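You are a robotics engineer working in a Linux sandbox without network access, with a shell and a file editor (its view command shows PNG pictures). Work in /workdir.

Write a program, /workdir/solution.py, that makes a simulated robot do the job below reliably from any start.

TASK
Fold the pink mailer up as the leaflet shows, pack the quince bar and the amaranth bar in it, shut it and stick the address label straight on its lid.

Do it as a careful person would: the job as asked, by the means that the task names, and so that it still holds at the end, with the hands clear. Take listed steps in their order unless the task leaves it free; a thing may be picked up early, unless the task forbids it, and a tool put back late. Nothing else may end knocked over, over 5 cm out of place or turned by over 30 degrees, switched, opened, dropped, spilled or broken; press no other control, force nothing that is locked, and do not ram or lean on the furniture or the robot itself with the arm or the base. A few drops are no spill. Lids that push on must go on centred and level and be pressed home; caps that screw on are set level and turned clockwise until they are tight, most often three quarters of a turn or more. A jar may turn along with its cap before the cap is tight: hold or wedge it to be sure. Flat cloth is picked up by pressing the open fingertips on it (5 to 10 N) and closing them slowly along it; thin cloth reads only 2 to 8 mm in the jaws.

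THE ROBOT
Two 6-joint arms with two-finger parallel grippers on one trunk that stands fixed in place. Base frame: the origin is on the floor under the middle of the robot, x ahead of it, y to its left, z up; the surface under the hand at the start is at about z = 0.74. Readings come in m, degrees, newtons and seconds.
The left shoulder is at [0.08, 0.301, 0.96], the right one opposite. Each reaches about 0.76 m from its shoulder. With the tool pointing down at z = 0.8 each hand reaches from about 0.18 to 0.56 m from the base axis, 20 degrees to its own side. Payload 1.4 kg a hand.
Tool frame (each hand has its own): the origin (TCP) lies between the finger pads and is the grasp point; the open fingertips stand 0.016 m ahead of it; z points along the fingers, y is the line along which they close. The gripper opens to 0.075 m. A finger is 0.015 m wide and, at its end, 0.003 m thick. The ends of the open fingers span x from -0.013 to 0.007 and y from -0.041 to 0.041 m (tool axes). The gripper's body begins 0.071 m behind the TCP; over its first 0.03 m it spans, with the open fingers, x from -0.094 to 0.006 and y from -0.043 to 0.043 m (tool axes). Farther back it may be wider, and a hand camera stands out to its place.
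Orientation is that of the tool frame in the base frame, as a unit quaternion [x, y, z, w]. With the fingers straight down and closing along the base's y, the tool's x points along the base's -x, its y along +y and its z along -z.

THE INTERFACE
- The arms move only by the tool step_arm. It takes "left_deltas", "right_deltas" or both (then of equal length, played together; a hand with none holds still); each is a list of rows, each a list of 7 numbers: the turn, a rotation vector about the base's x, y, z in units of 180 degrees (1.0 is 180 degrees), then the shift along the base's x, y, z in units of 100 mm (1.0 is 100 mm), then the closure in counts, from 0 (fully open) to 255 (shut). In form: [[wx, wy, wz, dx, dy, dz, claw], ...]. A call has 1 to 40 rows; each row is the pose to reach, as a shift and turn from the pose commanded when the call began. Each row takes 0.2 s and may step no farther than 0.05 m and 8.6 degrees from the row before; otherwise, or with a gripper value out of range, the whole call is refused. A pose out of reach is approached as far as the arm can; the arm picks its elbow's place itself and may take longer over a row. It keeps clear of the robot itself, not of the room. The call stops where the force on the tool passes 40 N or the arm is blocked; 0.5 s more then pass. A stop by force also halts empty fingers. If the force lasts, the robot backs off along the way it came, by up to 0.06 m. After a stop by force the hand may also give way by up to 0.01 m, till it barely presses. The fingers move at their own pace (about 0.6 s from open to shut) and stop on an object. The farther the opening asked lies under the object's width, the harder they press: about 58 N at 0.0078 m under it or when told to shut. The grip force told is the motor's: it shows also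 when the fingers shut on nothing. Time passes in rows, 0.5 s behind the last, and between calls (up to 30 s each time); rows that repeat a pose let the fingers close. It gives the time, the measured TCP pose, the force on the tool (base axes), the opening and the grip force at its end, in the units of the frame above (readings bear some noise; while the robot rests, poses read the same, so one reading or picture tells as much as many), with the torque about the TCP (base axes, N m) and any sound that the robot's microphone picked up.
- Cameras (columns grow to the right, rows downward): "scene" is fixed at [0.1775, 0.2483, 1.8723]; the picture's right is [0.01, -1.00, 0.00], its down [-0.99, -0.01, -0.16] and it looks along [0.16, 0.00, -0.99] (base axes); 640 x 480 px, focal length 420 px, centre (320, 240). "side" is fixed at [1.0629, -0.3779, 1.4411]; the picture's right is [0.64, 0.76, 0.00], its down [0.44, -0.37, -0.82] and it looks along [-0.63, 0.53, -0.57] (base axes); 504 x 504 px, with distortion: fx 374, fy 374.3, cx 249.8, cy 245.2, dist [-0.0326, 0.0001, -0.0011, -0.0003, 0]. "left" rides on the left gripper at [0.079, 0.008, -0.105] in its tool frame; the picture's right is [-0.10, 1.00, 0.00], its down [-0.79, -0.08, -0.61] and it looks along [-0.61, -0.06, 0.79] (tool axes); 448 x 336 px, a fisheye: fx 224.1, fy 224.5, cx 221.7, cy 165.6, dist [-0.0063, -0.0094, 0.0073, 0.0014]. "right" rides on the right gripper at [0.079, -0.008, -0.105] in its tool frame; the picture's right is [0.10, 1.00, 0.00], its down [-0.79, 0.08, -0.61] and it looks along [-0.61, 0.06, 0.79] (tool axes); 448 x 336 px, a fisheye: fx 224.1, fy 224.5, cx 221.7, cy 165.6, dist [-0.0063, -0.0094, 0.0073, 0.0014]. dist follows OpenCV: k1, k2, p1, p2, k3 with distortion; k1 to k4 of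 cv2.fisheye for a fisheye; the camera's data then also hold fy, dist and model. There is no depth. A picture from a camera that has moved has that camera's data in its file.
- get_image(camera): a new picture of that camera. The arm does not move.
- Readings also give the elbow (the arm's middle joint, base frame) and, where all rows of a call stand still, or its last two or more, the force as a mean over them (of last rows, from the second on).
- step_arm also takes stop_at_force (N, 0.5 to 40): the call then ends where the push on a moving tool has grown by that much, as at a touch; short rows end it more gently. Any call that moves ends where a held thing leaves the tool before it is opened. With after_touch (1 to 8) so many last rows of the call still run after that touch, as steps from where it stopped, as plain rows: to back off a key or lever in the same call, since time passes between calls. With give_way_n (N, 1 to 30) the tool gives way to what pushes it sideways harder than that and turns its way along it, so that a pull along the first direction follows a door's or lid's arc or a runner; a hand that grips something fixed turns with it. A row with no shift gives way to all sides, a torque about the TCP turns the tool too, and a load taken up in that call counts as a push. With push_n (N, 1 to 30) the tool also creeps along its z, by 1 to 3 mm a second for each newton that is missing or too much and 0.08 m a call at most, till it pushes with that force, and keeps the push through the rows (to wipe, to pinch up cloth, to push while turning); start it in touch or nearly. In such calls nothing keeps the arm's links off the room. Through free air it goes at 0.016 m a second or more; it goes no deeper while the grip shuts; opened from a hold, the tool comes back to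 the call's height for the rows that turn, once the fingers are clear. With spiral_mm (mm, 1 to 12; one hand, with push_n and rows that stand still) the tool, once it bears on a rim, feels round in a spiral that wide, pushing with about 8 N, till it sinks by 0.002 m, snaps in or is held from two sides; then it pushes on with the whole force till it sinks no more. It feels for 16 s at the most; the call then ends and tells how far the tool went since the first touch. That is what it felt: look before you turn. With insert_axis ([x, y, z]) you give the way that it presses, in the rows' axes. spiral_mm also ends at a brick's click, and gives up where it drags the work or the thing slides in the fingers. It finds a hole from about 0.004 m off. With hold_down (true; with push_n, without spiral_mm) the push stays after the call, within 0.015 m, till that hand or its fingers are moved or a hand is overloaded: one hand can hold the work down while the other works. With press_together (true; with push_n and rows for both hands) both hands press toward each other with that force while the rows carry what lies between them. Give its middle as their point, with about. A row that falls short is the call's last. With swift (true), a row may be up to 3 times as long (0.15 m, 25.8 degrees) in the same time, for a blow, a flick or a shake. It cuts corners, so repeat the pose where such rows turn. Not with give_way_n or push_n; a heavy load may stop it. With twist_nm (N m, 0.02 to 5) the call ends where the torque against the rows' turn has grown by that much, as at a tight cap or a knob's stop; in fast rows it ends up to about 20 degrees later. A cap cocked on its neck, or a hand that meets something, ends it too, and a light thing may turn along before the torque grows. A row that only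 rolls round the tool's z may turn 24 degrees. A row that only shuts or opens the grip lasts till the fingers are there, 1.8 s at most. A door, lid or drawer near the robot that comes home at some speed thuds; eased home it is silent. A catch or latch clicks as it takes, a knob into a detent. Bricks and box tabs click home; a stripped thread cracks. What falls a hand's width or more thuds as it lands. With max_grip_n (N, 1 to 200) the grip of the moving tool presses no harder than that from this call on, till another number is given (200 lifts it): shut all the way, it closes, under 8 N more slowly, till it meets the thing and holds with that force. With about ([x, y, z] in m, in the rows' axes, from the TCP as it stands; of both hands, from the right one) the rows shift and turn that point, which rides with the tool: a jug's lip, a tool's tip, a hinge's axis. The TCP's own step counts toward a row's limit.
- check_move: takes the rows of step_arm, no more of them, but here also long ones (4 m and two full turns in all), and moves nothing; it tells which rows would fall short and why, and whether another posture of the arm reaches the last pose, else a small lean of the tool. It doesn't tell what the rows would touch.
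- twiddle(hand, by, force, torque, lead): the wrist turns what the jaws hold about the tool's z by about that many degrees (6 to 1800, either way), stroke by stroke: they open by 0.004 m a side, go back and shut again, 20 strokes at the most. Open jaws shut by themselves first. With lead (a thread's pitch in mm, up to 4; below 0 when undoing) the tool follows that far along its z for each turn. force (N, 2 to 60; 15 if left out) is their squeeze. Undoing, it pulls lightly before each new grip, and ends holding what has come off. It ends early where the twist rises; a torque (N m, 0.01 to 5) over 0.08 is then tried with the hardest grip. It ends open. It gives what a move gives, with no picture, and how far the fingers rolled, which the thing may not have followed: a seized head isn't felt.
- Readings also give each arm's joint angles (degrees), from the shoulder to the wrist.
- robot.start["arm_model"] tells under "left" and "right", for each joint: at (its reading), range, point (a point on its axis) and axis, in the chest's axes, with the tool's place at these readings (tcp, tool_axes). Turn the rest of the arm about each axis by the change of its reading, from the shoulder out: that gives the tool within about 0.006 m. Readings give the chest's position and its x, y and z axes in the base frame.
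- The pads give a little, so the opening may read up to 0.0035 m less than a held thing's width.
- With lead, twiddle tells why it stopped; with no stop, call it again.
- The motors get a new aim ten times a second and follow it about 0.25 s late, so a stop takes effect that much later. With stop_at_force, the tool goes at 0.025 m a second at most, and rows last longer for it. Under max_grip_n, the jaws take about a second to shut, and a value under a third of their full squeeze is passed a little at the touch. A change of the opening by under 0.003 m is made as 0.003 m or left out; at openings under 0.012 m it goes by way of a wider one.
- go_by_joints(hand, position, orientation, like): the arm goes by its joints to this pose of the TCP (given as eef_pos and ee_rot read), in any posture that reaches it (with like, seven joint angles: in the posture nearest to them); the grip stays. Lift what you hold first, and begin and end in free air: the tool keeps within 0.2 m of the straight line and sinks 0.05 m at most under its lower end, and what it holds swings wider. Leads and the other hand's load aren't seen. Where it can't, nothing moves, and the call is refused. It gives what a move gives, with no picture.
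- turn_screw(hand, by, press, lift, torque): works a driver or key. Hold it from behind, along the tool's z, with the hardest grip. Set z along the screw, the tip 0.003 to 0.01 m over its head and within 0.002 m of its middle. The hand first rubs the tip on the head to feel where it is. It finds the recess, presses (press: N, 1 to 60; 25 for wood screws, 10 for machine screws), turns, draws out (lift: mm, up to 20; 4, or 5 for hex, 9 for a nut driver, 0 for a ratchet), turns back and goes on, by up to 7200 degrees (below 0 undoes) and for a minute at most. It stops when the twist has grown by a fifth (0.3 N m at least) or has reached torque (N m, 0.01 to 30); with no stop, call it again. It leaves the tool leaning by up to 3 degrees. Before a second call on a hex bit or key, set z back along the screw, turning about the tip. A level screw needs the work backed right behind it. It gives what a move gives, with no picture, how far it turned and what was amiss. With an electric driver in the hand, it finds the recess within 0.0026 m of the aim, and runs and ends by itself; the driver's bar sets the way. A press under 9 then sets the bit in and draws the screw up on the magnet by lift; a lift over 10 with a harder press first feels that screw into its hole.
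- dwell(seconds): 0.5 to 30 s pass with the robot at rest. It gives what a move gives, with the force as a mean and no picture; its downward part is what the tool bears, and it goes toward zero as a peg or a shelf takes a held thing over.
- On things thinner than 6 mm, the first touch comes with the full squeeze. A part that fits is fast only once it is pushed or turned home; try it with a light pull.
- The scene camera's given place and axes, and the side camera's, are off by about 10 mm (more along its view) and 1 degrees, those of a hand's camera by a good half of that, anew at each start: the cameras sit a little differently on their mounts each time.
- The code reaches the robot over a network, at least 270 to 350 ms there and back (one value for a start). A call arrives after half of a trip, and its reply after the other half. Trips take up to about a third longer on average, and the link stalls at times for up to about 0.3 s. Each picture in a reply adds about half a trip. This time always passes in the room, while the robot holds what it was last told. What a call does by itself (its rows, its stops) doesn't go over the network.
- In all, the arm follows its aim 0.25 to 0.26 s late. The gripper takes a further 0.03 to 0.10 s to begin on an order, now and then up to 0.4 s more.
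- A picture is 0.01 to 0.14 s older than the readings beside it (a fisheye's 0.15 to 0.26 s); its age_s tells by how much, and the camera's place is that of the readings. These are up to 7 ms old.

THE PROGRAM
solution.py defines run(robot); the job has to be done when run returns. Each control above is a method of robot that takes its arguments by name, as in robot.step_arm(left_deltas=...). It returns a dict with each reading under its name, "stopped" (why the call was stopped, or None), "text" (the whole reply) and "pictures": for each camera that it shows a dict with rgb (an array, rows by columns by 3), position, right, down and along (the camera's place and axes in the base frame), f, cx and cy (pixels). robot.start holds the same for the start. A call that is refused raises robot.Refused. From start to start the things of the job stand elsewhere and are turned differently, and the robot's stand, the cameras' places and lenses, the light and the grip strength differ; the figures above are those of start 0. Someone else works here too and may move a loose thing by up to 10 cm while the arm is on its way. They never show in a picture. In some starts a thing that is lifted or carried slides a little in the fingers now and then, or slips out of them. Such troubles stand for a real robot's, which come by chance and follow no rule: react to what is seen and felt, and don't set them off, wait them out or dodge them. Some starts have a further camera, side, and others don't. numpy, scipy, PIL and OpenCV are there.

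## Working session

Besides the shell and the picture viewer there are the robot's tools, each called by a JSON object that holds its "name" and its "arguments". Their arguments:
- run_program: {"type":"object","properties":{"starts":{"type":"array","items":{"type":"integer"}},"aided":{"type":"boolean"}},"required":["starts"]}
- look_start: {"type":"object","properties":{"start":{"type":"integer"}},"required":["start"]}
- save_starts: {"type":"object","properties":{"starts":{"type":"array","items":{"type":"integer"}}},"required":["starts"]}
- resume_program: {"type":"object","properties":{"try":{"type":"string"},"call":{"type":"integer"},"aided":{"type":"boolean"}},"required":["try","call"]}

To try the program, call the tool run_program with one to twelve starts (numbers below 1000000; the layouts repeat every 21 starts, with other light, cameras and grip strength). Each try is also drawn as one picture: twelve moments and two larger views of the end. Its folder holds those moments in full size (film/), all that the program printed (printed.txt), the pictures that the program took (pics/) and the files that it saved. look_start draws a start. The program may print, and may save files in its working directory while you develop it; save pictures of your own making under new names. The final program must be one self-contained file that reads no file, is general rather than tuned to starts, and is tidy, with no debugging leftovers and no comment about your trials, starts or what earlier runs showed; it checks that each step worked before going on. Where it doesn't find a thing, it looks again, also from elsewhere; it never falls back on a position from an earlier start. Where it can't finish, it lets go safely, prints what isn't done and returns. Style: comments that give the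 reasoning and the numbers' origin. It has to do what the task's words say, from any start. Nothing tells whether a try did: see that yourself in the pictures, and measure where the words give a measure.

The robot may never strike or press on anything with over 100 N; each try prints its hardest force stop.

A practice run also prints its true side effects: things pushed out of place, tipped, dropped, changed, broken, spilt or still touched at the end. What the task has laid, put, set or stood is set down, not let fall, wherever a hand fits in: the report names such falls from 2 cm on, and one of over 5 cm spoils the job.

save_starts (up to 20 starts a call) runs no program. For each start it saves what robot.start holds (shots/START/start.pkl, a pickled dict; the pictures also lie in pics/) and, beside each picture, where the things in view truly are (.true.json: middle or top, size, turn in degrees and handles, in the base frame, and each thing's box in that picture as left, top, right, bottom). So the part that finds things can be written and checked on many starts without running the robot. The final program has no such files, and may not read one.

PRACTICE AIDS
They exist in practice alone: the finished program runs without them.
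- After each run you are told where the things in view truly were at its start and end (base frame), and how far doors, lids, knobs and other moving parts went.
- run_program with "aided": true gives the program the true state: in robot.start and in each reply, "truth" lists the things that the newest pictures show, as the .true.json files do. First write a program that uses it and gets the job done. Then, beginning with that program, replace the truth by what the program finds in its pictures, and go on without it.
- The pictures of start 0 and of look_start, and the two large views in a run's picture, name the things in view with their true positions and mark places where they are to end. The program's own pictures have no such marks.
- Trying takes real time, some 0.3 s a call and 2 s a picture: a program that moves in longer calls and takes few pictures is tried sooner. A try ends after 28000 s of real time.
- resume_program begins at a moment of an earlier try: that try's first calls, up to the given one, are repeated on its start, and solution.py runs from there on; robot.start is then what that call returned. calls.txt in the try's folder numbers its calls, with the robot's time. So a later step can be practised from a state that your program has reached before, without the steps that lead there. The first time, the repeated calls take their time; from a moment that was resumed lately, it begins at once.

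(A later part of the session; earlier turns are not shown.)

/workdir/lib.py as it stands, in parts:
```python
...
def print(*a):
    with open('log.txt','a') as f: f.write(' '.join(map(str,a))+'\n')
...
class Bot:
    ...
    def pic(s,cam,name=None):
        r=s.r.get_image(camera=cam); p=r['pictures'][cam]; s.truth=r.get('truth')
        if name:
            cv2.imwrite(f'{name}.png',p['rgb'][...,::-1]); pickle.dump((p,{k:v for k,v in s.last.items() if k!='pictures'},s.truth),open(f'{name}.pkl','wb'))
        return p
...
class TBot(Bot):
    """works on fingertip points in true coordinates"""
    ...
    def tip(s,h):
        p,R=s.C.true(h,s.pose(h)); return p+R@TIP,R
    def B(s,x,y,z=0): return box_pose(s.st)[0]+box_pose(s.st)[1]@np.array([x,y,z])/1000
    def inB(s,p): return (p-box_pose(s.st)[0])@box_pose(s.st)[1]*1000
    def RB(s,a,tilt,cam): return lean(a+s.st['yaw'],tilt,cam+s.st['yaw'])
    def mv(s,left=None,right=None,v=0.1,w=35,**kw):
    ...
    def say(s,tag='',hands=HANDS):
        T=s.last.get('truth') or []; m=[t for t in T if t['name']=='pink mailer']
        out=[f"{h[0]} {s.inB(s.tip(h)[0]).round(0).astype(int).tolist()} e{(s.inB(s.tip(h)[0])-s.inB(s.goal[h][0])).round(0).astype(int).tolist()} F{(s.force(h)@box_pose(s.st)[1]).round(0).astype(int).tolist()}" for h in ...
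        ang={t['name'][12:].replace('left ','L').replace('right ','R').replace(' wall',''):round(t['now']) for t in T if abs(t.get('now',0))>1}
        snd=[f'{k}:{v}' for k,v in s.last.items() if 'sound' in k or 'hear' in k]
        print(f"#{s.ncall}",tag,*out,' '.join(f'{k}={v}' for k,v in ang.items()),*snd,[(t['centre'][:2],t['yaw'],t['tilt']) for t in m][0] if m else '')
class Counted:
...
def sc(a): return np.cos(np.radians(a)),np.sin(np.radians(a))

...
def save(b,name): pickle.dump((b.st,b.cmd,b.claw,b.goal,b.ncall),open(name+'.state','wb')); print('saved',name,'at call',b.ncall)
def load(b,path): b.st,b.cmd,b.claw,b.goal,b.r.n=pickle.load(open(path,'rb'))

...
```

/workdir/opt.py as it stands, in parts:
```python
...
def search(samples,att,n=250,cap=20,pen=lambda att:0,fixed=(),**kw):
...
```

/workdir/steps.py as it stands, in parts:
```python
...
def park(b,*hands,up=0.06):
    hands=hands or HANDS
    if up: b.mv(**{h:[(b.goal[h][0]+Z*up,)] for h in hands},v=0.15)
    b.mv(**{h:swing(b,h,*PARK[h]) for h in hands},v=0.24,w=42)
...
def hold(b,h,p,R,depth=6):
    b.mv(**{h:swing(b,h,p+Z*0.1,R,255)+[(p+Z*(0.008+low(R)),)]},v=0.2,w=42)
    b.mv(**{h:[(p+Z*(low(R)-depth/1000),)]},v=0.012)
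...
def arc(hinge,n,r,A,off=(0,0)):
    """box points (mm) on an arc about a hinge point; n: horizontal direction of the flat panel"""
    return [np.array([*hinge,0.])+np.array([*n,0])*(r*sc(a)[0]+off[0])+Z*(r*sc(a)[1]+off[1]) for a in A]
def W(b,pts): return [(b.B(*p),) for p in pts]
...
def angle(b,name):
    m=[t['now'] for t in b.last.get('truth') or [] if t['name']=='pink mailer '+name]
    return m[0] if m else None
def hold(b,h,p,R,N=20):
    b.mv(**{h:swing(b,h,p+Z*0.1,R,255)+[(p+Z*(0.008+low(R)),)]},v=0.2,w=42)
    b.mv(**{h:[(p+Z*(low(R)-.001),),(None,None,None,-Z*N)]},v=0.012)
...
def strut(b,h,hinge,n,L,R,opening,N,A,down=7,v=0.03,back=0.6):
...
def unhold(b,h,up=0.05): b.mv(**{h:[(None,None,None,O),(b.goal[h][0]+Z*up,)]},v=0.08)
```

```bash
cd /workdir && cat kin.py cam.py calib.py shape.py opt.py mont.py
```

```text
import numpy as np
from scipy.spatial.transform import Rotation as Rot
SIDE={'left':1.0,'right':-1.0}
def unit(v):
    v=np.asarray(v,float); return v/np.linalg.norm(v)
def rot(axis,deg):
    return Rot.from_rotvec(unit(axis)*np.radians(deg)).as_matrix()
X,Y,Z=np.eye(3)
def frame(z,x):
    z=unit(z); x=np.asarray(x,float); x=unit(x-z*(x@z))
    return np.column_stack([x,np.cross(z,x),z])
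def ik(hand,p,R):
    """returns (yaw, shoulder, elbow, pitch, wristyaw, roll) deg in own convention, margin"""
    base=np.array([0.06,0.3*SIDE[hand],0.96])
    W=p-0.1663*R[:,2]-0.044*R[:,0]-base
    a=np.arctan2(W[1],W[0]); e=np.array([np.cos(a),np.sin(a),0]); n=np.cross(Z,e)
    z=R[:,2]
    q5=np.arcsin(np.clip(z@n,-1,1))
    ph=np.arctan2(-z[2],z@e)     # pitch below horizontal
    if ph<-np.pi/2: ph+=2*np.pi
    d=np.cos(ph)*e-np.sin(ph)*Z
    P=W-0.074*d-0.02*e
    r,h=P@e,P[2]
    L1,L2=0.264,np.hypot(0.245,0.06)
    D=np.hypot(r,h)
    c=(L1**2+L2**2-D*D)/(2*L1*L2)
    if abs(c)>1: return None
    inner=np.arccos(c)
    b=np.arccos((L1**2+D*D-L2**2)/(2*L1*D))
    q2=np.pi/2-(np.arctan2(h,r)+b)
    f=q2-np.pi/2+(np.pi-inner)+np.arctan2(0.06,0.245)  # forearm axis pitch
    q3=f-q2+np.pi/2
    q4=ph-f
    x0=np.cross(n,d)
    y0=np.cross(z,x0)
    q6=np.arctan2(R[:,0]@y0,R[:,0]@x0)
    return np.degrees([a,q2,q3,q4,q5,q6])
def chain(hand,q):
    """joint axes, points on them, and the tool's pose for angles q (deg, as ik gives)"""
    p=np.array([0.06,0.3*SIDE[hand],0.96]); R=np.eye(3); A=[];P=[]
    for off,ax,a in (((0,0,0),Z,q[0]),((.02,0,0),Y,q[1]),((0,0,.264),Y,q[2]-90),((.245,0,.06),Y,q[3]),((.074,0,0),Z,q[4]),((0,0,0),X,q[5])):
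        p=p+R@off; A.append(R@ax); P.append(p); R=R@rot(ax,a)
    return np.array(A),np.array(P),p+R@[.1663,0,-.044],R@np.column_stack([-Z,Y,X])
LIM=np.array([[-140,140],[-88,118],[2,175],[-88,88],[-88,88],[-118,118]])
def margin(hand,p,R):
    q=ik(hand,np.asarray(p,float),R)
    if q is None: return -99
    return min((q-LIM[:,0]).min(),(LIM[:,1]-q).min())
if __name__=='__main__':
    import pickle
    for i in (0,5):
        d=pickle.load(open(f'shots/{i}/start.pkl','rb'))
        for h in SIDE:
            print(d[h+'_joint angles'],ik(h,np.array(d[h+'_eef_pos']),Rot.from_quat(d[h+'_ee_rot']).as_matrix()).round(1))
    # reach map left hand, tool down, tilt outward t
    for t in (0,20,40):
      print('tilt',t)
      for x in np.arange(0.7,0.14,-0.05):
        row=[]
        for y in np.arange(0.5,-0.31,-0.05):
            e=unit([x-0.06,y-0.3,0]); z=-Z*np.cos(np.radians(t))+e*np.sin(np.radians(t))
            row.append('%4d'%margin('left',[x,y,0.76],frame(z,-e)))
        print('%.2f'%x,''.join(row))
      print('    ',''.join('%4d'%round(y*100) for y in np.arange(0.5,-0.31,-0.05)))
import numpy as np, cv2
def cam_pose(p):
    R=np.column_stack([p['right'],p['down'],p['along']]); u,_,vt=np.linalg.svd(R)
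    return np.array(p['position'],float),u@vt
def project(p,P,pose=None):
    t,R=pose or cam_pose(p); q=(np.asarray(P)-t)@R
    fx=p['f'];fy=p.get('fy',fx)
    if p.get('model')=='fisheye':
        r=np.hypot(q[...,0],q[...,1])+1e-12; th=np.arctan2(r,q[...,2]); k=p['dist'];t2=np.minimum(th,1.4)**2
        s=th*(1+t2*(k[0]+t2*(k[1]+t2*(k[2]+t2*k[3]))))/r
        return np.stack([fx*q[...,0]*s+p['cx'],fy*q[...,1]*s+p['cy']],-1)
    x=q[...,0]/q[...,2];y=q[...,1]/q[...,2]
    if 'dist' in p:
        k1,k2,p1,p2,k3=p['dist'];r2=x*x+y*y;s=1+r2*(k1+r2*(k2+r2*k3))
        x,y=x*s+2*p1*x*y+p2*(r2+2*x*x),y*s+p1*(r2+2*y*y)+2*p2*x*y
    return np.stack([fx*x+p['cx'],fy*y+p['cy']],-1)
def rectify(p,o,ex,ey,xr,yr,res,pose=None):
    xs=np.arange(xr[0],xr[1],res);ys=np.arange(yr[1],yr[0],-res)
    P=o+xs[None,:,None]*ex+ys[:,None,None]*ey
    uv=project(p,P,pose).astype(np.float32)
    return cv2.remap(p['rgb'],uv[...,0],uv[...,1],cv2.INTER_CUBIC)
import numpy as np
from model import *
TIPS=np.array([[0.007,-0.039,0.016],[0.007,0.039,0.016]])
def moved(pose,v): return pose[0]+v[:3]/1000, Rot.from_rotvec(np.radians(v[3:6])).as_matrix()@pose[1]
def apart(a,b): return np.r_[(a[0]-b[0])*1000,np.degrees(Rot.from_matrix(a[1]@b[1].T).as_rotvec())]
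def compose(a,b): return a[0]+a[1]@b[0],a[1]@b[1]
def inverse(a): return -a[1].T@a[0],a[1].T
def box_pose(st): return np.array([st['x'],st['y'],TABLE]),rot(Z,st['yaw'])
def weight_torques(A,P,R):
    m=[(1.47,(P[1]+P[2])/2,1),(0.98,(P[2]+P[3])/2,2),(0.47,(P[3]+P[4])/2,3),(0.4,P[4]+0.02*R[:,2],4),(0.7,P[4]+0.085*R[:,2],5)]
    return np.array([sum(A[j]@np.cross(c-P[j],-9.81*w*Z) for w,c,k in m if k>=j) for j in range(6)])
def error_basis(hand,pose):
    q=ik(hand,*pose)
    if q is None: return None
    A,P,p,R=chain(hand,q); J=np.vstack([np.cross(A,p-P).T*17.453,A.T])
    return np.hstack([J,(J*weight_torques(A,P,R))[:,1:5]])
ARM0=np.r_[np.zeros(6),0,0.3,0.2,0.2,np.zeros(6)]
ARMSD=np.r_[1,1.5,2,2,2,2.5,0.05,0.08,0.3,0.3,5,5,5,.6,.6,.6]
def gauss_newton(f,x,scale,rounds=4,eps=1e-3):
    """robust least squares; residuals beyond scale count less and less"""
    x=np.array(x,float)
    for _ in range(rounds):
        r=f(x); J=np.column_stack([(f(x+eps*e)-r)/eps for e in np.eye(len(x))]); dx=np.zeros(len(x))
        for k in range(4):
            w=1/np.sqrt(1+((r+J@dx)/scale)**2); H=J.T@(J*w[:,None]); dx=-np.linalg.solve(H,J.T@(w*r))
        x=x+dx
    return x,r+J@dx,H
def fit_camera(pic,pose0,st,reaches=(25,25,18,12,8,5,3,3)):
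    v=np.zeros(6); sd=np.array([15,15,15,4,4,4.])
    for reach in reaches:
        nm,loc,n,u=silhouette(pic,moved(pose0,v),st); d=find_edges(pic,u,n,reach); ok=~np.isnan(d)
        if ok.sum()<20: return None
        P=world_points(st,nm,loc)[ok]; tg=u[ok]+n[ok]*d[ok,None]
        f=lambda v:np.r_[((project(pic,P,moved(pose0,v))-tg)*n[ok]).sum(1),v/sd*reach/6]
        v,r,H=gauss_newton(f,v,reach/6,2)
    return moved(pose0,v),np.linalg.inv(H),np.median(abs(r[:-6])),ok.sum()
class Calib:
    def __init__(s):
        s.arm={h:ARM0.copy() for h in SIDE}; s.scene=np.zeros(6); s.views=[]; s.tips={}; s.basis={}
    def true(s,h,pose):
        B=error_basis(h,pose)
        if B is None: B=s.basis[h]
        s.basis[h]=B
        return moved(pose,B@s.arm[h][:10])
    def read(s,h,pose):
        r=pose
        for _ in range(2): r=moved(r,apart(pose,s.true(h,r)))
        return r
    def camera(s,cam,pic,tool=None):
        if cam=='scene': return moved(cam_pose(pic),s.scene)
        return compose(s.true(cam,tool),moved(compose(inverse(tool),cam_pose(pic)),s.arm[cam][10:]))
    def add(s,cam,pic,tool,st,**kw):
        r=fit_camera(pic,s.camera(cam,pic,tool),st,**kw)
        if r is None: return None
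        pose,C,res,n=r
        C=C*0.8**2+np.diag([.5,.5,.5,.1,.1,.1])**2*(cam!='scene')
        s.views.append(dict(cam=cam,pic=pic,rel=compose(inverse(box_pose(st)),pose),W=np.linalg.cholesky(np.linalg.inv(C)).T,tool=tool,
            B=None if tool is None else error_basis(cam,tool),mount=cam_pose(pic) if tool is None else compose(inverse(tool),cam_pose(pic))))
        return res,n
    def solve(s,st):
        for h in SIDE:
            v=[w for w in s.views if w['cam']==h]
            if len(v)>=3: s.tips[h]=(v[0],fingertips([w['pic'] for w in v],project(v[0]['pic'],TIPS,v[0]['mount'])))
        def f(x):
            arm={'left':x[9:25],'right':x[25:41]}; B=box_pose(dict(x=x[0]/1000,y=x[1]/1000,yaw=x[2])); r=[]
            for w in s.views:
                if w['cam']=='scene': c=moved(w['mount'],x[3:9])
                else: a=arm[w['cam']]; c=compose(moved(w['tool'],w['B']@a[:10]),moved(w['mount'],a[10:]))
                r.append(w['W']@apart(c,compose(B,w['rel'])))
            for h,(w,u) in s.tips.items(): r.append((project(w['pic'],TIPS,moved(w['mount'],arm[h][10:]))-u).ravel()/1.0)
            return np.concatenate(r+[x[3:9]/[12,12,18,1,1,1],(x[9:25]-ARM0)/ARMSD,(x[25:]-ARM0)/ARMSD])
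        x=np.r_[st['x']*1000,st['y']*1000,st['yaw'],s.scene,s.arm['left'],s.arm['right']]
        x,o,_=gauss_newton(f,x,2.5,3)
        s.scene=x[3:9]; s.arm={'left':x[9:25],'right':x[25:41]}; st.update(x=x[0]/1000,y=x[1]/1000,yaw=x[2])
        return o
import numpy as np
from kin import *
def _grid(xr,yr,zr,step):
    ax=[np.linspace(a,b,max(2,int(np.ceil((b-a)/step))+1)) for a,b in (xr,yr,zr)]
    g=np.stack(np.meshgrid(*ax,indexing='ij'),-1); inner=np.zeros(g.shape[:3],bool); inner[1:-1,1:-1,1:-1]=True
    return g[~inner]
def _tube(a,b,r,step):
    a,b=np.array(a,float),np.array(b,float); L=np.linalg.norm(b-a); F=frame(b-a,[.3,.5,.81])
    t=np.linspace(0,2*np.pi,int(2*np.pi*r/step)+1)[:-1]; ring=np.c_[np.cos(t),np.sin(t),0*t]*r@F.T
    return np.concatenate([ring+a+(b-a)*k for k in np.linspace(0,1,int(L/step)+2)])
def _finger(step):
    P=[]
    for d in np.linspace(0,87,int(87/step)+1):
        for x in np.linspace(-5-0.8*d,7,int((12+.8*d)/step)+2): P+=[(x,0,16-d),(x,3+.25*d,16-d)]
    return np.array(P)/1000
STEP=6
FINGER=_finger(STEP)
BODY=np.concatenate([_grid((-94,6),(-43,43),(-101,-71),STEP*1.5),_tube((-44,0,-101),(-44,0,-200),35,STEP*1.5),_grid((62,104),(-26,26),(-135,-95),STEP*1.5),_grid((0,62),(-12,12),(-135,-105),STEP*1.5)])/1000
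def hand_points(p,R,opening):
    f=FINGER+[0,opening/2,0]
    return np.concatenate([f,f*[1,-1,1],BODY])@R.T+p
def arm_points(hand,p,R):
    q=ik(hand,p,R); A,P,_,_=chain(hand,q)
    return np.concatenate([_tube(P[3],P[4],.038,.012),_tube(P[3]-A[3]*.04,P[3]+A[3]*.04,.036,.012),_tube(P[2],P[3],.04,.015)])
from scipy.spatial import cKDTree
from model import PANELS,panel_poses,TABLE,CARD
import cv2
def _field(poly):
    poly=np.array(poly,float); o=poly.min(0)-100; size=(poly.max(0)-o+100).astype(int)
    m=np.ones(size[::-1],np.uint8); cv2.fillPoly(m,[np.round(poly-o).astype(np.int32)],0)
    return o,cv2.distanceTransform(m,cv2.DIST_L2,5)
FIELDS={k:_field(v[3]) for k,v in PANELS.items()}
def panel_gaps(P,st):
    """mm from the nearest of the points to each panel"""
    out={}
    for k,(R,t) in panel_poses(st).items():
        q=(P-t)@R*1000; o,D=FIELDS[k]; i=np.clip(np.round(q[:,:2]-o).astype(int),0,np.array(D.shape[::-1])-1)
        out[k]=np.hypot(D[i[:,1],i[:,0]],q[:,2]).min()-1.5
    return out
def gap(A,B): return cKDTree(A).query(B)[0].min()*1000
"""offline search of hand attitudes. A case: list of samples (st,{hand:(x,y,z,opening)}); att: hand->(a,t,cam) in box frame"""
import sys; sys.path.insert(0,'/workdir')
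from steps import *
from builtins import print
from shape import _grid
def P(st,x,y,z): return box_pose(st)[0]+box_pose(st)[1]@np.array([x,y,z])/1000
FEEDER=np.array([[.24,-.52,.74],[.60,-.235,.817]])
def boxgap(C,B): return np.linalg.norm(np.maximum(0,np.maximum(B[0]-C,C-B[1])),axis=1).min()*1000
def score(samples,att,near=22,detail=False,feeder=True):
    out={}
    def put(k,v): out[k]=min(out.get(k,999),v)
    for st,tips in samples:
        Cs={}
        for h,tp in tips.items():
            a,t,c=att[h]; R=lean(a+st['yaw'],t,c+st['yaw'])
            if len(tp)>4: R=rot(box_pose(st)[1]@tp[4][0],tp[4][1])@R
            tip=P(st,*tp[:3]); op=tp[3]/1000 if len(tp)>3 else 0; p=tip-R@TIP; m=margin(h,p,R)
            if m<0: return ({'ik':m-50} if detail else m-50)
            put(h[0]+'.joint',m-5)
            C=np.concatenate([hand_points(p,R,op),arm_points(h,p,R)[::2]]); d=(tip-C)@R[:,2]*1000; Cs[h]=C[::3]
            g=panel_gaps(C[d>near],st); k=min(g,key=g.get); put(h[0]+'.'+k,g[k])
            put(h[0]+'.table',(C[d>80][:,2].min()-TABLE)*1000-8)
            put(h[0]+'.trunk',(np.hypot(C[:,0],C[:,1]*.6).min()-.12)*1000)
            if h=='right' and feeder: put('r.feeder',boxgap(C,FEEDER)-3)
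        if len(Cs)==2: put('hands',gap(Cs['left'],Cs['right'])-22)
    return {k:round(v) for k,v in sorted(out.items(),key=lambda kv:kv[1])[:6]} if detail else min(out.values())
def search(samples,att,n=250,cap=20,pen=lambda att:0,fixed=(),**kw):
    rng=np.random.default_rng(0); f=lambda a:min(cap,score(samples,a,**kw))-0.05*sum(abs(v[1]) for v in a.values())-pen(a)
    best=f(att); free=[h for h in att if h not in fixed]
    for i in range(n):
        s=(1-i/n)**2*3+.15; h=free[i%len(free)]; a={**att,h:tuple(np.round(np.array(att[h])+rng.normal(size=3)*[15,5,20]*s))}
        v=f(a)
        if v>best: best,att=v,a
    att={h:tuple(int(x) for x in v) for h,v in att.items()}
    print(att,score(samples,att,detail=True,**kw)); return att
def overhang(att,push):
    """deg by which the finger's flank leans over what it pushes (push azimuth in the box frame)"""
    R=lean(*att); u=az(push); E=np.array([R@[x,y,-1] for x in (0,-.8) for y in (-.25,.25)])
    return np.degrees(np.arctan2(E@u,E[:,2])).max()
import sys,cv2,numpy as np
# usage: mont.py out cols scale files...
out,cols,sc=sys.argv[1],int(sys.argv[2]),float(sys.argv[3])
ims=[]
for f in sys.argv[4:]:
    crop=None
    if '@' in f: f,crop=f.split('@'); crop=list(map(int,crop.split(',')))
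    im=cv2.imread(f)
    if crop: im=im[crop[1]:crop[3],crop[0]:crop[2]]
    H=int(336*sc); im=cv2.resize(im,(int(im.shape[1]*H/im.shape[0]),H),interpolation=cv2.INTER_CUBIC)
    cv2.putText(im,f.split('/')[-1][:-4],(3,14),0,0.5,(0,255,255),1); ims.append(im)
rows=[np.hstack(ims[k:k+cols]) for k in range(0,len(ims),cols)]
W=max(r.shape[1] for r in rows)
cv2.imwrite(out,np.vstack([np.pad(r,((0,0),(0,W-r.shape[1]),(0,0))) for r in rows]))
```

View /workdir/start0/pics/000_scene.png

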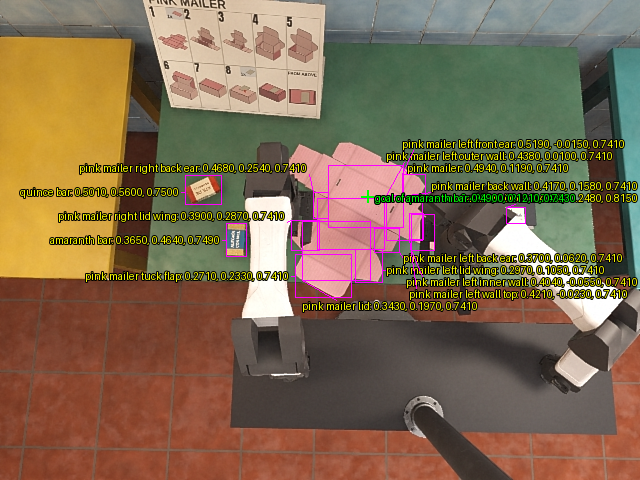

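```bash
cd /workdir && cat > solution.py <<'E'
import sys; sys.path.insert(0,'/workdir')
from steps import *
def run(robot):
    b=TBot(Counted(robot),'/workdir/cal_2.pkl'); B=b.B
    load(b,'/workdir/runs/013_start2/B.state'); park(b,up=0.03)
    hold(b,'left',B(25,75,3),b.RB(-75,25,180),17); b.say('hold')
    h='right'; n=(0,-1)
    for t,op,N,v in ((6,60,9,.12),(9,60,12,.12)):
        print(t,op,N,v)
        strut(b,h,(30,51.5),n,167,b.RB(90,t,180),op,N,[(1,4,8,12,16,20,24,28,32,36,40,44,48)],v=v,down=9)
        if angle(b,'back wall')>10: break
    else: return
    R=b.RB(86,45,180); H=(30,-51.5)
    b.mv(right=[(B(30,-160,70),),(B(30,-160,18),R,255),(B(30,-85,18),)],v=0.08); b.say('prop')
    unhold(b,'left',0.06); b.say('free')
    b.mv(left=[(B(10,30,65),b.RB(-70,15,180))]); b.mv(left=[(B(10,30,3),),(None,None,None,-Z*17)],v=0.03); b.say('base')
    save(b,'base')
    for a0,a1 in ((25,55),(40,75),(55,90),(65,105),(80,115)):
        b.mv(right=W(b,arc(H,n,52,range(a0,a1+1,5),(3,0))),v=0.05); b.say(f'to {a1}')
        b.mv(right=W(b,arc(H,n,52,[a1-20,a1-40],(10,0))),v=0.05); b.say('off',[h])
    b.last=b.r.dwell(seconds=20); b.say('20s',[h])
E
```

```text
(no output)
```

{"name": "resume_program", "arguments": {"try": "013_start2", "call": 23, "aided": true}}

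```text
start 2: the program ran to its end; ended at 157 s after 29 calls; force stops 0; side effects: dulces box is still touched; dulces box front is still touched; picture: runs/022_start2/film.png
truly, at the start (base frame, m): pink mailer middle [0.375, -0.019, 0.741], turned -68.0 degrees; quince bar middle [0.354, 0.323, 0.75], turned 17.0 degrees; pink mailer inside top [0.378, -0.018, 0.743], turned -68.0 degrees; amaranth bar middle [0.543, 0.259, 0.749], turned -116.0 degrees; address label middle [0.458, -0.297, 0.815], turned -123.0 degrees; pink mailer front wall middle [0.296, -0.051, 0.741], turned to 0.0 degrees (shut 90.0, open 0.0); pink mailer right front ear middle [0.337, -0.15, 0.741], turned to -0.0 degrees (shut 90.0, open 0.0); pink mailer left inner wall middle [0.301, 0.163, 0.741], turned to -0.0 degrees (shut 90.0, open 0.0); pink mailer left wall top middle [0.315, 0.129, 0.741], turned to -0.0 degrees (shut 90.0, open 0.0); pink mailer right outer wall middle [0.421, -0.133, 0.741], turned to -0.0 degrees (shut 90.0, open 0.0); pink mailer left outer wall middle [0.329, 0.094, 0.741], turned to -0.0 degrees (shut 90.0, open 0.0); pink mailer right wall top middle [0.435, -0.167, 0.741], turned to -0.0 degrees (shut 90.0, open 0.0); pink mailer left back ear middle [0.412, 0.112, 0.741], turned to 0.0 degrees (shut 90.0, open 0.0); pink mailer left front ear middle [0.256, 0.049, 0.741], turned to -0.0 degrees (shut 90.0, open 0.0); pink mailer right inner wall middle [0.448, -0.201, 0.741], turned to -0.0 degrees (shut 90.0, open 0.0); pink mailer right back ear middle [0.493, -0.088, 0.741], turned to 0.0 degrees (shut 90.0, open 0.0)
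truly, at the end (base frame, m): pink mailer middle [0.399, 0.027, 0.741], turned -5.0 degrees; quince bar middle [0.356, 0.467, 0.75], turned 0.0 degrees; pink mailer inside top [0.4, 0.031, 0.743], turned -5.0 degrees; amaranth bar middle [0.49, 0.466, 0.749], turned -180.0 degrees; address label middle [0.458, -0.297, 0.815], turned -123.0 degrees; pink mailer front wall middle [0.393, -0.038, 0.772], turned to 65.6 degrees (shut 90.0, open 0.0); pink mailer back wall middle [0.407, 0.111, 0.752], turned to 17.6 degrees (shut 90.0, open 0.0); pink mailer right front ear middle [0.5, -0.048, 0.771], turned to 0.1 degrees (shut 90.0, open 0.0); pink mailer right back ear middle [0.514, 0.099, 0.751], turned to 0.1 degrees (shut 90.0, open 0.0); pink mailer right outer wall middle [0.521, 0.015, 0.742], turned to 0.6 degrees (shut 90.0, open 0.0); pink mailer left back ear middle [0.3, 0.119, 0.751], turned to 0.0 degrees (shut 90.0, open 0.0); pink mailer lid middle [0.415, 0.19, 0.777], turned to -0.6 degrees (shut 90.0, open 0.0); pink mailer left outer wall middle [0.277, 0.039, 0.742], turned to 0.6 degrees (shut 90.0, open 0.0); pink mailer left front ear middle [0.286, -0.027, 0.771], turned to 0.0 degrees (shut 90.0, open 0.0); pink mailer right wall top middle [0.558, 0.012, 0.742], turned to 0.1 degrees (shut 90.0, open 0.0); pink mailer right lid wing middle [0.516, 0.18, 0.776], turned to 0.1 degrees (shut 90.0, open 0.0)
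truly, parts that move: pink mailer front wall turns from 90 (shut) to 0 (open) degrees: 0 at the start, -0.1 to 106.8 on the way, 65.6 at the end; pink mailer right front ear turns from 90 (shut) to 0 (open) degrees: -0 at the start, -0 to 0.1 on the way, 0.1 at the end; pink mailer left inner wall turns from 90 (shut) to 0 (open) degrees: -0 at the start, -0 to -0 on the way, 0 at the end; pink mailer left wall top turns from 90 (shut) to 0 (open) degrees: -0 at the start, -0 to 0.1 on the way, 0.1 at the end; pink mailer right outer wall turns from 90 (shut) to 0 (open) degrees: -0 at the start, -0 to 4.1 on the way, 0.6 at the end; pink mailer left outer wall turns from 90 (shut) to 0 (open) degrees: -0 at the start, -0 to 2.7 on the way, 0.6 at the end; pink mailer right wall top turns from 90 (shut) to 0 (open) degrees: -0 at the start, -0 to 0.2 on the way, 0.1 at the end; pink mailer left back ear turns from 90 (shut) to 0 (open) degrees: 0 at the start, -0.4 to 0.1 on the way, 0 at the end
```

```bash
cd /workdir && cat $(ls -d runs/* | tail -1)/log.txt
```

```text
#27 hold l [22, 74, 0] e[-3, -1, -4] F[4, 2, 19] r [-103, -566, 213] e[0, -4, 3] F[0, 0, 0]  ([0.4, 0.029], -6.0, 0)
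6 60 9 0.12
#30 edge l [22, 72, 0] e[-3, -3, -4] F[-1, 7, 17] r [28, -90, 2] e[-2, -4, -1] F[3, -5, 7]  ([0.4, 0.029], -6.0, 0)
#31 arc l [22, 72, 0] e[-3, -3, -4] F[1, 7, 18] r [28, -35, 124] e[-2, -4, -3] F[-7, -10, 2] back=42 front=8 Router=4 ([0.401, 0.042], -6.0, 42)
#32 off l [22, 74, -1] e[-3, -1, -5] F[1, 1, 19] r [30, -69, 129] e[0, -4, 1] F[6, 4, 0] back=10 Router=2 Louter=2 ([0.4, 0.029], -6.0, 10)
9 60 12 0.12
#35 edge l [22, 71, 1] e[-3, -4, -3] F[3, 7, 17] r [29, -83, 5] e[-1, 2, 0] F[-4, -12, 5] back=3 ([0.4, 0.028], -6.0, 3)
#36 arc l [22, 71, 1] e[-3, -4, -3] F[2, 7, 18] r [36, -16, 124] e[6, 14, -5] F[-8, -8, -2] back=51 front=6 Router=3 ([0.402, 0.047], -6.0, 51)
#37 off l [22, 73, 0] e[-3, -2, -4] F[0, 0, 17] r [29, -68, 130] e[-1, -2, 1] F[5, 3, 0] back=16 Router=3 Louter=3 ([0.4, 0.029], -6.0, 16)
#38 prop l [22, 74, 0] e[-3, -1, -4] F[1, -1, 16] r [29, -88, 21] e[-1, -3, 3] F[-4, -2, 2] back=20 front=1 Router=3 ([0.4, 0.03], -6.0, 20)
#39 free l [24, 73, 63] e[-1, -2, -1] F[-3, 0, -1] r [30, -88, 21] e[0, -3, 3] F[-2, -1, 1] front=1 back=20 Router=1 ([0.4, 0.03], -6.0, 20)
#41 base l [5, 27, 2] e[-5, -3, -1] F[0, 3, 24] r [30, -91, 16] e[0, -6, -2] F[-3, -2, -1] front=20 back=20 Router=3 Louter=3 ([0.4, 0.028], -6.0, 10)
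saved base at call 41
#42 to 55 l [7, 26, 0] e[-3, -4, -3] F[2, 1, 21] r [29, -95, 36] e[-1, -10, -7] F[0, -4, -3] front=42 back=18 ([0.4, 0.027], -6.0, 1)
#43 off r [30, -115, 15] e[0, -4, 2] F[0, 0, 2] front=19 back=18 ([0.4, 0.027], -6.0, 0)
#44 to 75 l [7, 26, 0] e[-3, -4, -3] F[2, 2, 20] r [28, -79, 45] e[-2, -11, -6] F[-2, -5, -2] front=60 back=18 ([0.4, 0.027], -6.0, 0)
#45 off r [30, -108, 31] e[0, -3, 1] F[-1, 0, 1] front=34 back=18 ([0.4, 0.027], -6.0, 0)
#46 to 90 l [7, 26, 0] e[-3, -4, -3] F[2, 1, 20] r [30, -64, 49] e[0, -9, -3] F[-2, -5, 2] front=78 back=18 ([0.4, 0.027], -5.0, 0)
#47 off r [30, -98, 41] e[0, -3, 1] F[0, -1, 0] front=46 back=18 ([0.4, 0.027], -5.0, 0)
#48 to 105 l [7, 26, 0] e[-3, -4, -3] F[1, 2, 21] r [29, -49, 50] e[-1, -8, 0] F[3, -4, 1] front=96 back=18 ([0.4, 0.027], -5.0, 0)
#49 off r [30, -87, 47] e[0, -4, 0] F[3, 1, -2] front=56 back=18 ([0.4, 0.027], -5.0, 0)
#50 to 115 l [7, 26, 0] e[-3, -4, -3] F[1, 1, 22] r [28, -40, 47] e[-2, -7, 0] F[-2, -5, 2] front=107 back=18 ([0.399, 0.027], -5.0, 0)
#51 off r [31, -78, 50] e[1, -3, 0] F[3, 0, -2] front=66 back=18 ([0.399, 0.027], -5.0, 0)
#52 20s r [30, -78, 51] e[0, -3, 0] F[1, 0, -2] front=66 back=18 ([0.399, 0.027], -5.0, 0)
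```

```bash
cd /workdir && cat > solution.py <<'E'
import sys; sys.path.insert(0,'/workdir')
from steps import *
def run(robot):
    b=TBot(Counted(robot),'/workdir/cal_2.pkl'); B=b.B
    load(b,'/workdir/runs/022_start2/base.state'); b.F={'left':-Z*17,'right':O}
    h='right'; n=(0,-1); H=(30,-51.5); a0=20
    for a1,dw in ((70,0),(70,15),(100,0),(100,0),(100,15),(120,0),(135,0),(150,0)):
        b.mv(right=W(b,arc(H,n,48,range(a0,a1+1,5),(3,0))),v=0.08); t=angle(b,'front wall')
        if dw: b.last=b.r.dwell(seconds=dw)
        t2=angle(b,'front wall'); b.say('at',[h])
        b.mv(right=W(b,arc(H,n,48,range(a1,14,-10),(3,0))),v=0.1)
        u=angle(b,'front wall'); b.last=b.r.dwell(seconds=5)
        print(a1,dw,'held',t,t2,'free',u,angle(b,'front wall'))
E
```

```text
(no output)
```

{"name": "resume_program", "arguments": {"try": "022_start2", "call": 41, "aided": true}}

```text
start 2: the program ran to its end; ended at 250 s after 26 calls; force stops 0; side effects: dulces box is still touched; picture: runs/023_start2/film.png
truly, at the start (base frame, m): pink mailer middle [0.375, -0.019, 0.741], turned -68.0 degrees; quince bar middle [0.354, 0.323, 0.75], turned 17.0 degrees; pink mailer inside top [0.378, -0.018, 0.743], turned -68.0 degrees; amaranth bar middle [0.543, 0.259, 0.749], turned -116.0 degrees; address label middle [0.458, -0.297, 0.815], turned -123.0 degrees; pink mailer front wall middle [0.296, -0.051, 0.741], turned to 0.0 degrees (shut 90.0, open 0.0); pink mailer right front ear middle [0.337, -0.15, 0.741], turned to -0.0 degrees (shut 90.0, open 0.0); pink mailer left inner wall middle [0.301, 0.163, 0.741], turned to -0.0 degrees (shut 90.0, open 0.0); pink mailer left wall top middle [0.315, 0.129, 0.741], turned to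 -0.0 degrees (shut 90.0, open 0.0); pink mailer right outer wall middle [0.421, -0.133, 0.741], turned to -0.0 degrees (shut 90.0, open 0.0); pink mailer left outer wall middle [0.329, 0.094, 0.741], turned to -0.0 degrees (shut 90.0, open 0.0); pink mailer right wall top middle [0.435, -0.167, 0.741], turned to -0.0 degrees (shut 90.0, open 0.0); pink mailer left back ear middle [0.412, 0.112, 0.741], turned to 0.0 degrees (shut 90.0, open 0.0); pink mailer left front ear middle [0.256, 0.049, 0.741], turned to -0.0 degrees (shut 90.0, open 0.0); pink mailer right inner wall middle [0.448, -0.201, 0.741], turned to -0.0 degrees (shut 90.0, open 0.0); pink mailer right back ear middle [0.493, -0.088, 0.741], turned to 0.0 degrees (shut 90.0, open 0.0)
truly, at the end (base frame, m): pink mailer middle [0.399, 0.027, 0.741], turned -5.0 degrees; quince bar middle [0.356, 0.467, 0.75], turned 0.0 degrees; pink mailer inside top [0.399, 0.031, 0.743], turned -5.0 degrees; amaranth bar middle [0.49, 0.466, 0.749], turned -180.0 degrees; address label middle [0.458, -0.297, 0.815], turned -123.0 degrees; pink mailer back wall middle [0.406, 0.111, 0.752], turned to 18.3 degrees (shut 90.0, open 0.0); pink mailer front wall middle [0.393, -0.033, 0.774], turned to 75.0 degrees (shut 90.0, open 0.0); pink mailer right front ear middle [0.5, -0.042, 0.773], turned to -0.9 degrees (shut 90.0, open 0.0); pink mailer right back ear middle [0.513, 0.1, 0.752], turned to 0.1 degrees (shut 90.0, open 0.0); pink mailer right outer wall middle [0.521, 0.016, 0.742], turned to 0.1 degrees (shut 90.0, open 0.0); pink mailer left back ear middle [0.299, 0.119, 0.752], turned to 0.0 degrees (shut 90.0, open 0.0); pink mailer lid middle [0.413, 0.19, 0.778], turned to -0.4 degrees (shut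 90.0, open 0.0); pink mailer left outer wall middle [0.277, 0.038, 0.742], turned to 0.1 degrees (shut 90.0, open 0.0); pink mailer left front ear middle [0.286, -0.023, 0.773], turned to -0.9 degrees (shut 90.0, open 0.0); pink mailer right wall top middle [0.558, 0.013, 0.742], turned to 0.1 degrees (shut 90.0, open 0.0); pink mailer right lid wing middle [0.515, 0.18, 0.778], turned to 0.1 degrees (shut 90.0, open 0.0)
truly, parts that move: pink mailer front wall turns from 90 (shut) to 0 (open) degrees: 0 at the start, -0.1 to 139.7 on the way, 75 at the end; pink mailer right front ear turns from 90 (shut) to 0 (open) degrees: -0 at the start, -8.9 to 0.1 on the way, -0.9 at the end; pink mailer left inner wall turns from 90 (shut) to 0 (open) degrees: -0 at the start, -0 to -0 on the way, 0 at the end; pink mailer left wall top turns from 90 (shut) to 0 (open) degrees: -0 at the start, -0 to 0.1 on the way, 0.1 at the end; pink mailer right outer wall turns from 90 (shut) to 0 (open) degrees: -0 at the start, -0 to 4.1 on the way, 0.1 at the end; pink mailer left outer wall turns from 90 (shut) to 0 (open) degrees: -0 at the start, -0 to 2.7 on the way, 0.1 at the end; pink mailer right wall top turns from 90 (shut) to 0 (open) degrees: -0 at the start, -0 to 0.2 on the way, 0.1 at the end; pink mailer left back ear turns from 90 (shut) to 0 (open) degrees: 0 at the start, -0.4 to 0.1 on the way, 0 at the end
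```

```bash
cd /workdir && cat $(ls -d runs/* | tail -1)/log.txt
```

```text
#42 at r [29, -80, 40] e[-1, -9, -5] F[0, -4, -2] front=56 back=18 ([0.4, 0.027], -6.0, 0)
70 0 held 56.0 56.0 free 29.6 29.4
#46 at r [28, -79, 42] e[-2, -9, -3] F[0, -4, -2] front=58 back=18 ([0.399, 0.027], -5.0, 0)
70 15 held 57.3 57.6 free 31.8 31.8
#49 at r [29, -56, 44] e[-1, -10, -3] F[-5, -6, 4] front=86 back=18 ([0.399, 0.027], -5.0, 0)
100 0 held 86.2 86.2 free 42.5 42.5
#52 at r [29, -54, 46] e[-1, -8, -1] F[-2, -4, 0] front=89 back=18 ([0.399, 0.027], -5.0, 0)
100 0 held 89.4 89.4 free 45.9 45.9
#56 at r [28, -52, 47] e[-2, -6, 0] F[-2, -4, 2] front=91 back=18 ([0.399, 0.027], -5.0, 0)
100 15 held 91.2 91.3 free 52.7 52.7
#59 at r [28, -37, 41] e[-2, -7, -1] F[-2, -4, 2] front=112 back=18 ([0.399, 0.027], -5.0, 0)
120 0 held 112.4 112.4 free 58.7 58.7
#62 at r [28, -26, 35] e[-2, -5, 1] F[-4, -5, 5] front=130 back=18 ([0.399, 0.027], -5.0, 0)
135 0 held 130.2 130.2 free 67.0 66.9
#65 at r [27, -19, 30] e[-3, -6, 6] F[-2, -10, 8] front=140 back=18 Rfront ear=-9 Lfront ear=-9 ([0.399, 0.027], -5.0, 0)
150 0 held 139.7 139.7 free 75.0 75.0
```

```bash
cd /workdir && sed -i 's/for a1,dw in .*/for a1,dw in ((135,0),(135,10),(135,20),(135,30),(135,60),(135,120),(135,240)):/; s/if dw: b.last=b.r.dwell(seconds=dw)/for k in range(0,dw,30): b.last=b.r.dwell(seconds=min(30,dw))/; s/; b.say(.at.,\[h\])//; s/b.last=b.r.dwell(seconds=5)/b.last=b.r.dwell(seconds=30 if dw>200 else 2)/' solution.py
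```

```text
(no output)
```

{"name": "resume_program", "arguments": {"try": "022_start2", "call": 41, "aided": true}}

```text
start 2: the program ran to its end; ended at 719 s after 38 calls; force stops 0; side effects: dulces box is still touched; picture: runs/024_start2/film.png
truly, at the start (base frame, m): pink mailer middle [0.375, -0.019, 0.741], turned -68.0 degrees; quince bar middle [0.354, 0.323, 0.75], turned 17.0 degrees; pink mailer inside top [0.378, -0.018, 0.743], turned -68.0 degrees; amaranth bar middle [0.543, 0.259, 0.749], turned -116.0 degrees; address label middle [0.458, -0.297, 0.815], turned -123.0 degrees; pink mailer front wall middle [0.296, -0.051, 0.741], turned to 0.0 degrees (shut 90.0, open 0.0); pink mailer right front ear middle [0.337, -0.15, 0.741], turned to -0.0 degrees (shut 90.0, open 0.0); pink mailer left inner wall middle [0.301, 0.163, 0.741], turned to -0.0 degrees (shut 90.0, open 0.0); pink mailer left wall top middle [0.315, 0.129, 0.741], turned to -0.0 degrees (shut 90.0, open 0.0); pink mailer right outer wall middle [0.421, -0.133, 0.741], turned to -0.0 degrees (shut 90.0, open 0.0); pink mailer left outer wall middle [0.329, 0.094, 0.741], turned to -0.0 degrees (shut 90.0, open 0.0); pink mailer right wall top middle [0.435, -0.167, 0.741], turned to -0.0 degrees (shut 90.0, open 0.0); pink mailer left back ear middle [0.412, 0.112, 0.741], turned to 0.0 degrees (shut 90.0, open 0.0); pink mailer left front ear middle [0.256, 0.049, 0.741], turned to -0.0 degrees (shut 90.0, open 0.0); pink mailer right inner wall middle [0.448, -0.201, 0.741], turned to -0.0 degrees (shut 90.0, open 0.0); pink mailer right back ear middle [0.493, -0.088, 0.741], turned to 0.0 degrees (shut 90.0, open 0.0)
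truly, at the end (base frame, m): pink mailer middle [0.397, 0.028, 0.741], turned -5.0 degrees; quince bar middle [0.356, 0.467, 0.75], turned 0.0 degrees; pink mailer inside top [0.398, 0.032, 0.743], turned -5.0 degrees; amaranth bar middle [0.49, 0.466, 0.749], turned -180.0 degrees; address label middle [0.458, -0.297, 0.815], turned -123.0 degrees; pink mailer back wall middle [0.404, 0.112, 0.752], turned to 18.2 degrees (shut 90.0, open 0.0); pink mailer front wall middle [0.392, -0.03, 0.774], turned to 77.8 degrees (shut 90.0, open 0.0); pink mailer right front ear middle [0.5, -0.039, 0.773], turned to 0.1 degrees (shut 90.0, open 0.0); pink mailer right back ear middle [0.511, 0.101, 0.752], turned to 0.0 degrees (shut 90.0, open 0.0); pink mailer right outer wall middle [0.519, 0.018, 0.742], turned to 0.1 degrees (shut 90.0, open 0.0); pink mailer left back ear middle [0.297, 0.119, 0.752], turned to -0.0 degrees (shut 90.0, open 0.0); pink mailer lid middle [0.411, 0.191, 0.778], turned to -0.5 degrees (shut 90.0, open 0.0); pink mailer left outer wall middle [0.275, 0.038, 0.742], turned to 0.1 degrees (shut 90.0, open 0.0); pink mailer left front ear middle [0.285, -0.021, 0.773], turned to 0.0 degrees (shut 90.0, open 0.0); pink mailer right wall top middle [0.557, 0.015, 0.742], turned to -0.0 degrees (shut 90.0, open 0.0); pink mailer right lid wing middle [0.513, 0.182, 0.778], turned to 0.0 degrees (shut 90.0, open 0.0)
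truly, parts that move: pink mailer front wall turns from 90 (shut) to 0 (open) degrees: 0 at the start, 0 to 131.2 on the way, 77.8 at the end; pink mailer right front ear turns from 90 (shut) to 0 (open) degrees: -0 at the start, -0 to 0.1 on the way, 0.1 at the end; pink mailer left inner wall turns from 90 (shut) to 0 (open) degrees: -0 at the start, -0 to -0 on the way, -0 at the end; pink mailer left wall top turns from 90 (shut) to 0 (open) degrees: -0 at the start, -0 to -0 on the way, -0 at the end; pink mailer right outer wall turns from 90 (shut) to 0 (open) degrees: -0 at the start, -0 to 2.7 on the way, 0.1 at the end; pink mailer left outer wall turns from 90 (shut) to 0 (open) degrees: -0 at the start, -0 to 2.7 on the way, 0.1 at the end; pink mailer right wall top turns from 90 (shut) to 0 (open) degrees: -0 at the start, -0 to 0.2 on the way, -0 at the end; pink mailer left back ear turns from 90 (shut) to 0 (open) degrees: 0 at the start, 0 to 0 on the way, -0 at the end
```

```bash
cd /workdir && cat $(ls -d runs/* | tail -1)/log.txt
```

```text
135 0 held 129.7 129.7 free 66.4 66.4
135 10 held 129.8 130.1 free 76.9 76.9
135 20 held 130.3 130.8 free 77.5 77.5
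135 30 held 129.9 130.5 free 77.5 77.5
135 60 held 129.6 130.5 free 77.5 77.5
135 120 held 129.7 130.8 free 77.5 77.5
135 240 held 130.4 131.2 free 77.8 77.8
```

```bash
cd /workdir
cat > tmp/o1.py <<'E'
import sys; sys.path.insert(0,'/workdir')
from opt import *
S=lambda **k:dict(x=.39,y=.03,yaw=0,**k)
def on(H,n,r,a,x,off=4): 
    c,s=sc(a); return (x,H+n*(r*c+off*s),r*s-off*c)
print('back overfold')
for hx,px in ((0,0),(-30,30),(30,-30)):
    sm=[(S(front=27,back=a),{'right':(hx,-38,3),'left':on(51.5,1,52,a,px)}) for a in (90,115,137)]
    att=search(sm,{'right':(90,50,180),'left':(-90,45,180)},n=200)
print('spiral')
sm=[(S(front=27,back=a),{'left':on(51.5,1,r,a,0)}) for a,r in ((25,215),(38,160),(52,135),(62,55))]
search(sm,{'left':(-90,68,180)},n=150)
print('front overfold')
for hx,px in ((0,0),(-30,30),(30,-30)):
    sm=[(S(front=a,back=80),{'left':(hx,26,3),'right':on(-51.5,-1,48,a,px)}) for a in (70,100,135)]
    att=search(sm,{'right':(90,50,180),'left':(-90,0,180)},n=200)
E
time python tmp/o1.py
```

```text
back overfold
{'right': (96, 44, 183), 'left': (-95, 29, 190)} {'r.front': 5, 'l.lid': 6, 'l.back': 23, 'r.table': 24, 'hands': 38, 'r.joint': 42}
{'right': (83, 47, 177), 'left': (-84, 28, 194)} {'r.front': 4, 'l.lid': 5, 'l.back': 22, 'r.table': 23, 'r.joint': 45, 'hands': 50}
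{'right': (106, 44, 186), 'left': (-67, 30, 200)} {'r.fearR': 4, 'l.lid': 4, 'r.table': 17, 'l.back': 22, 'r.joint': 39, 'l.joint': 44}
spiral
{'left': (-77, 78, 188)} {'l.joint': 5, 'l.tuck': 6, 'l.lid': 11, 'l.table': 14, 'l.trunk': 159}
front overfold
{'right': (87, 45, 125), 'left': (-154, -11, 180)} {'hands': 4, 'l.lid': 4, 'r.front': 10, 'r.table': 19, 'r.joint': 25, 'r.feeder': 35}
{'right': (87, 40, 146), 'left': (-146, -9, 182)} {'l.lid': 4, 'hands': 4, 'r.front': 5, 'r.table': 40, 'l.joint': 45, 'r.joint': 46}
{'right': (106, 27, 142), 'left': (-88, -2, 177)} {'hands': -1, 'l.lid': 0, 'r.front': 3, 'l.joint': 28, 'r.joint': 43, 'r.table': 60}
real	0m29.329s
user	0m28.299s
sys	0m0.212s
```

```bash
cd /workdir && cat >> steps.py <<'E'

def face(H,n,r,a,off=4.5):
    """box point (mm) just off the underside of a panel at angle a; H: hinge point, n: flat direction"""
    c,s=sc(a); return np.array([*H,1.5])+np.array([*n,0])*(r*c+off*s)+Z*(r*s-off*c)
def normal(b,n,a): c,s=sc(a); return b.V(*(-np.array(n)*s),c)
def sweep(b,H,n,r,A,N=4,R=None): return [(b.B(*face(H,n,r,a)),R,None,normal(b,n,a)*N) for a in A]
def felt(b,h,H,n):
    q=b.inB(b.tip(h)[0]); d=(q[:2]-H)@n; z=q[2]-1.5
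    return np.degrees(np.arctan2(z,d)+np.arcsin(4.5/np.hypot(d,z)))
def span(a,b,step=8): return np.linspace(a,b,int(abs(b-a)/step)+2)
def overfold(b,h,H,n,r,top,dwell=8):
    aim=top
    for _ in range(3):
        miss=top-felt(b,h,H,n)
        if abs(miss)<2: break
        aim+=np.clip(miss,-8,8); b.mv(**{h:sweep(b,H,n,r,[aim])},v=0.04)
    b.last=b.r.dwell(seconds=dwell); b.say(f'over {felt(b,h,H,n):.0f}')
E
cat > solution.py <<'E'
import sys; sys.path.insert(0,'/workdir')
from steps import *
def run(robot):
    b=TBot(Counted(robot),'/workdir/cal_2.pkl'); B=b.B
    load(b,'/workdir/runs/022_start2/base.state'); b.F={'left':-Z*17,'right':O}
    F=((30,-51.5),(0,-1)); K=((10,51.5),(0,1))
    b.mv(right=sweep(b,*F,50,span(25,48)),v=0.08); b.say('front')
    b.mv(right=sweep(b,*F,50,span(48,20),0)+[(B(30,-140,20),),(B(30,-140,70),),(B(-15,-75,60),b.RB(88,47,180))],v=0.1); b.say('off')
    unhold(b,'left',0.09)
    b.mv(left=[(B(10,150,130),),(B(10,300,130),b.RB(-80,66,185)),(B(10,295,45),),(B(10,250,45),)],right=[(B(-15,-34,12),)],v=0.15); b.say('behind')
    b.mv(right=[(B(-15,-32,5),),(None,None,None,-Z*17)],v=0.03); b.say('held')
    b.mv(left=[p for a,r in ((18,205),(28,195),(40,160),(52,135),(58,95),(64,52)) for p in sweep(b,*K,r,[a],200/r)],v=0.1); b.say('spiral')
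    R0,R1=b.RB(-80,66,185),b.RB(-85,42,190)
    b.mv(left=sweep(b,*K,52,span(68,85))+sweep(b,*K,52,[92],R=b.RB(-82,55,187))+sweep(b,*K,52,[100],R=R1)+sweep(b,*K,52,span(108,135)),v=0.08); b.say('back')
    overfold(b,'left',*K,52,136)
    b.pic('side','side1')
    b.mv(left=sweep(b,*K,52,span(135,100),0)+sweep(b,*K,52,[80],0,R=b.RB(-82,55,187))+[(B(10,130,45),),(B(10,160,80),)],v=0.1); b.say('off')
    save(b,'back')
E
```

```text
(no output)
```

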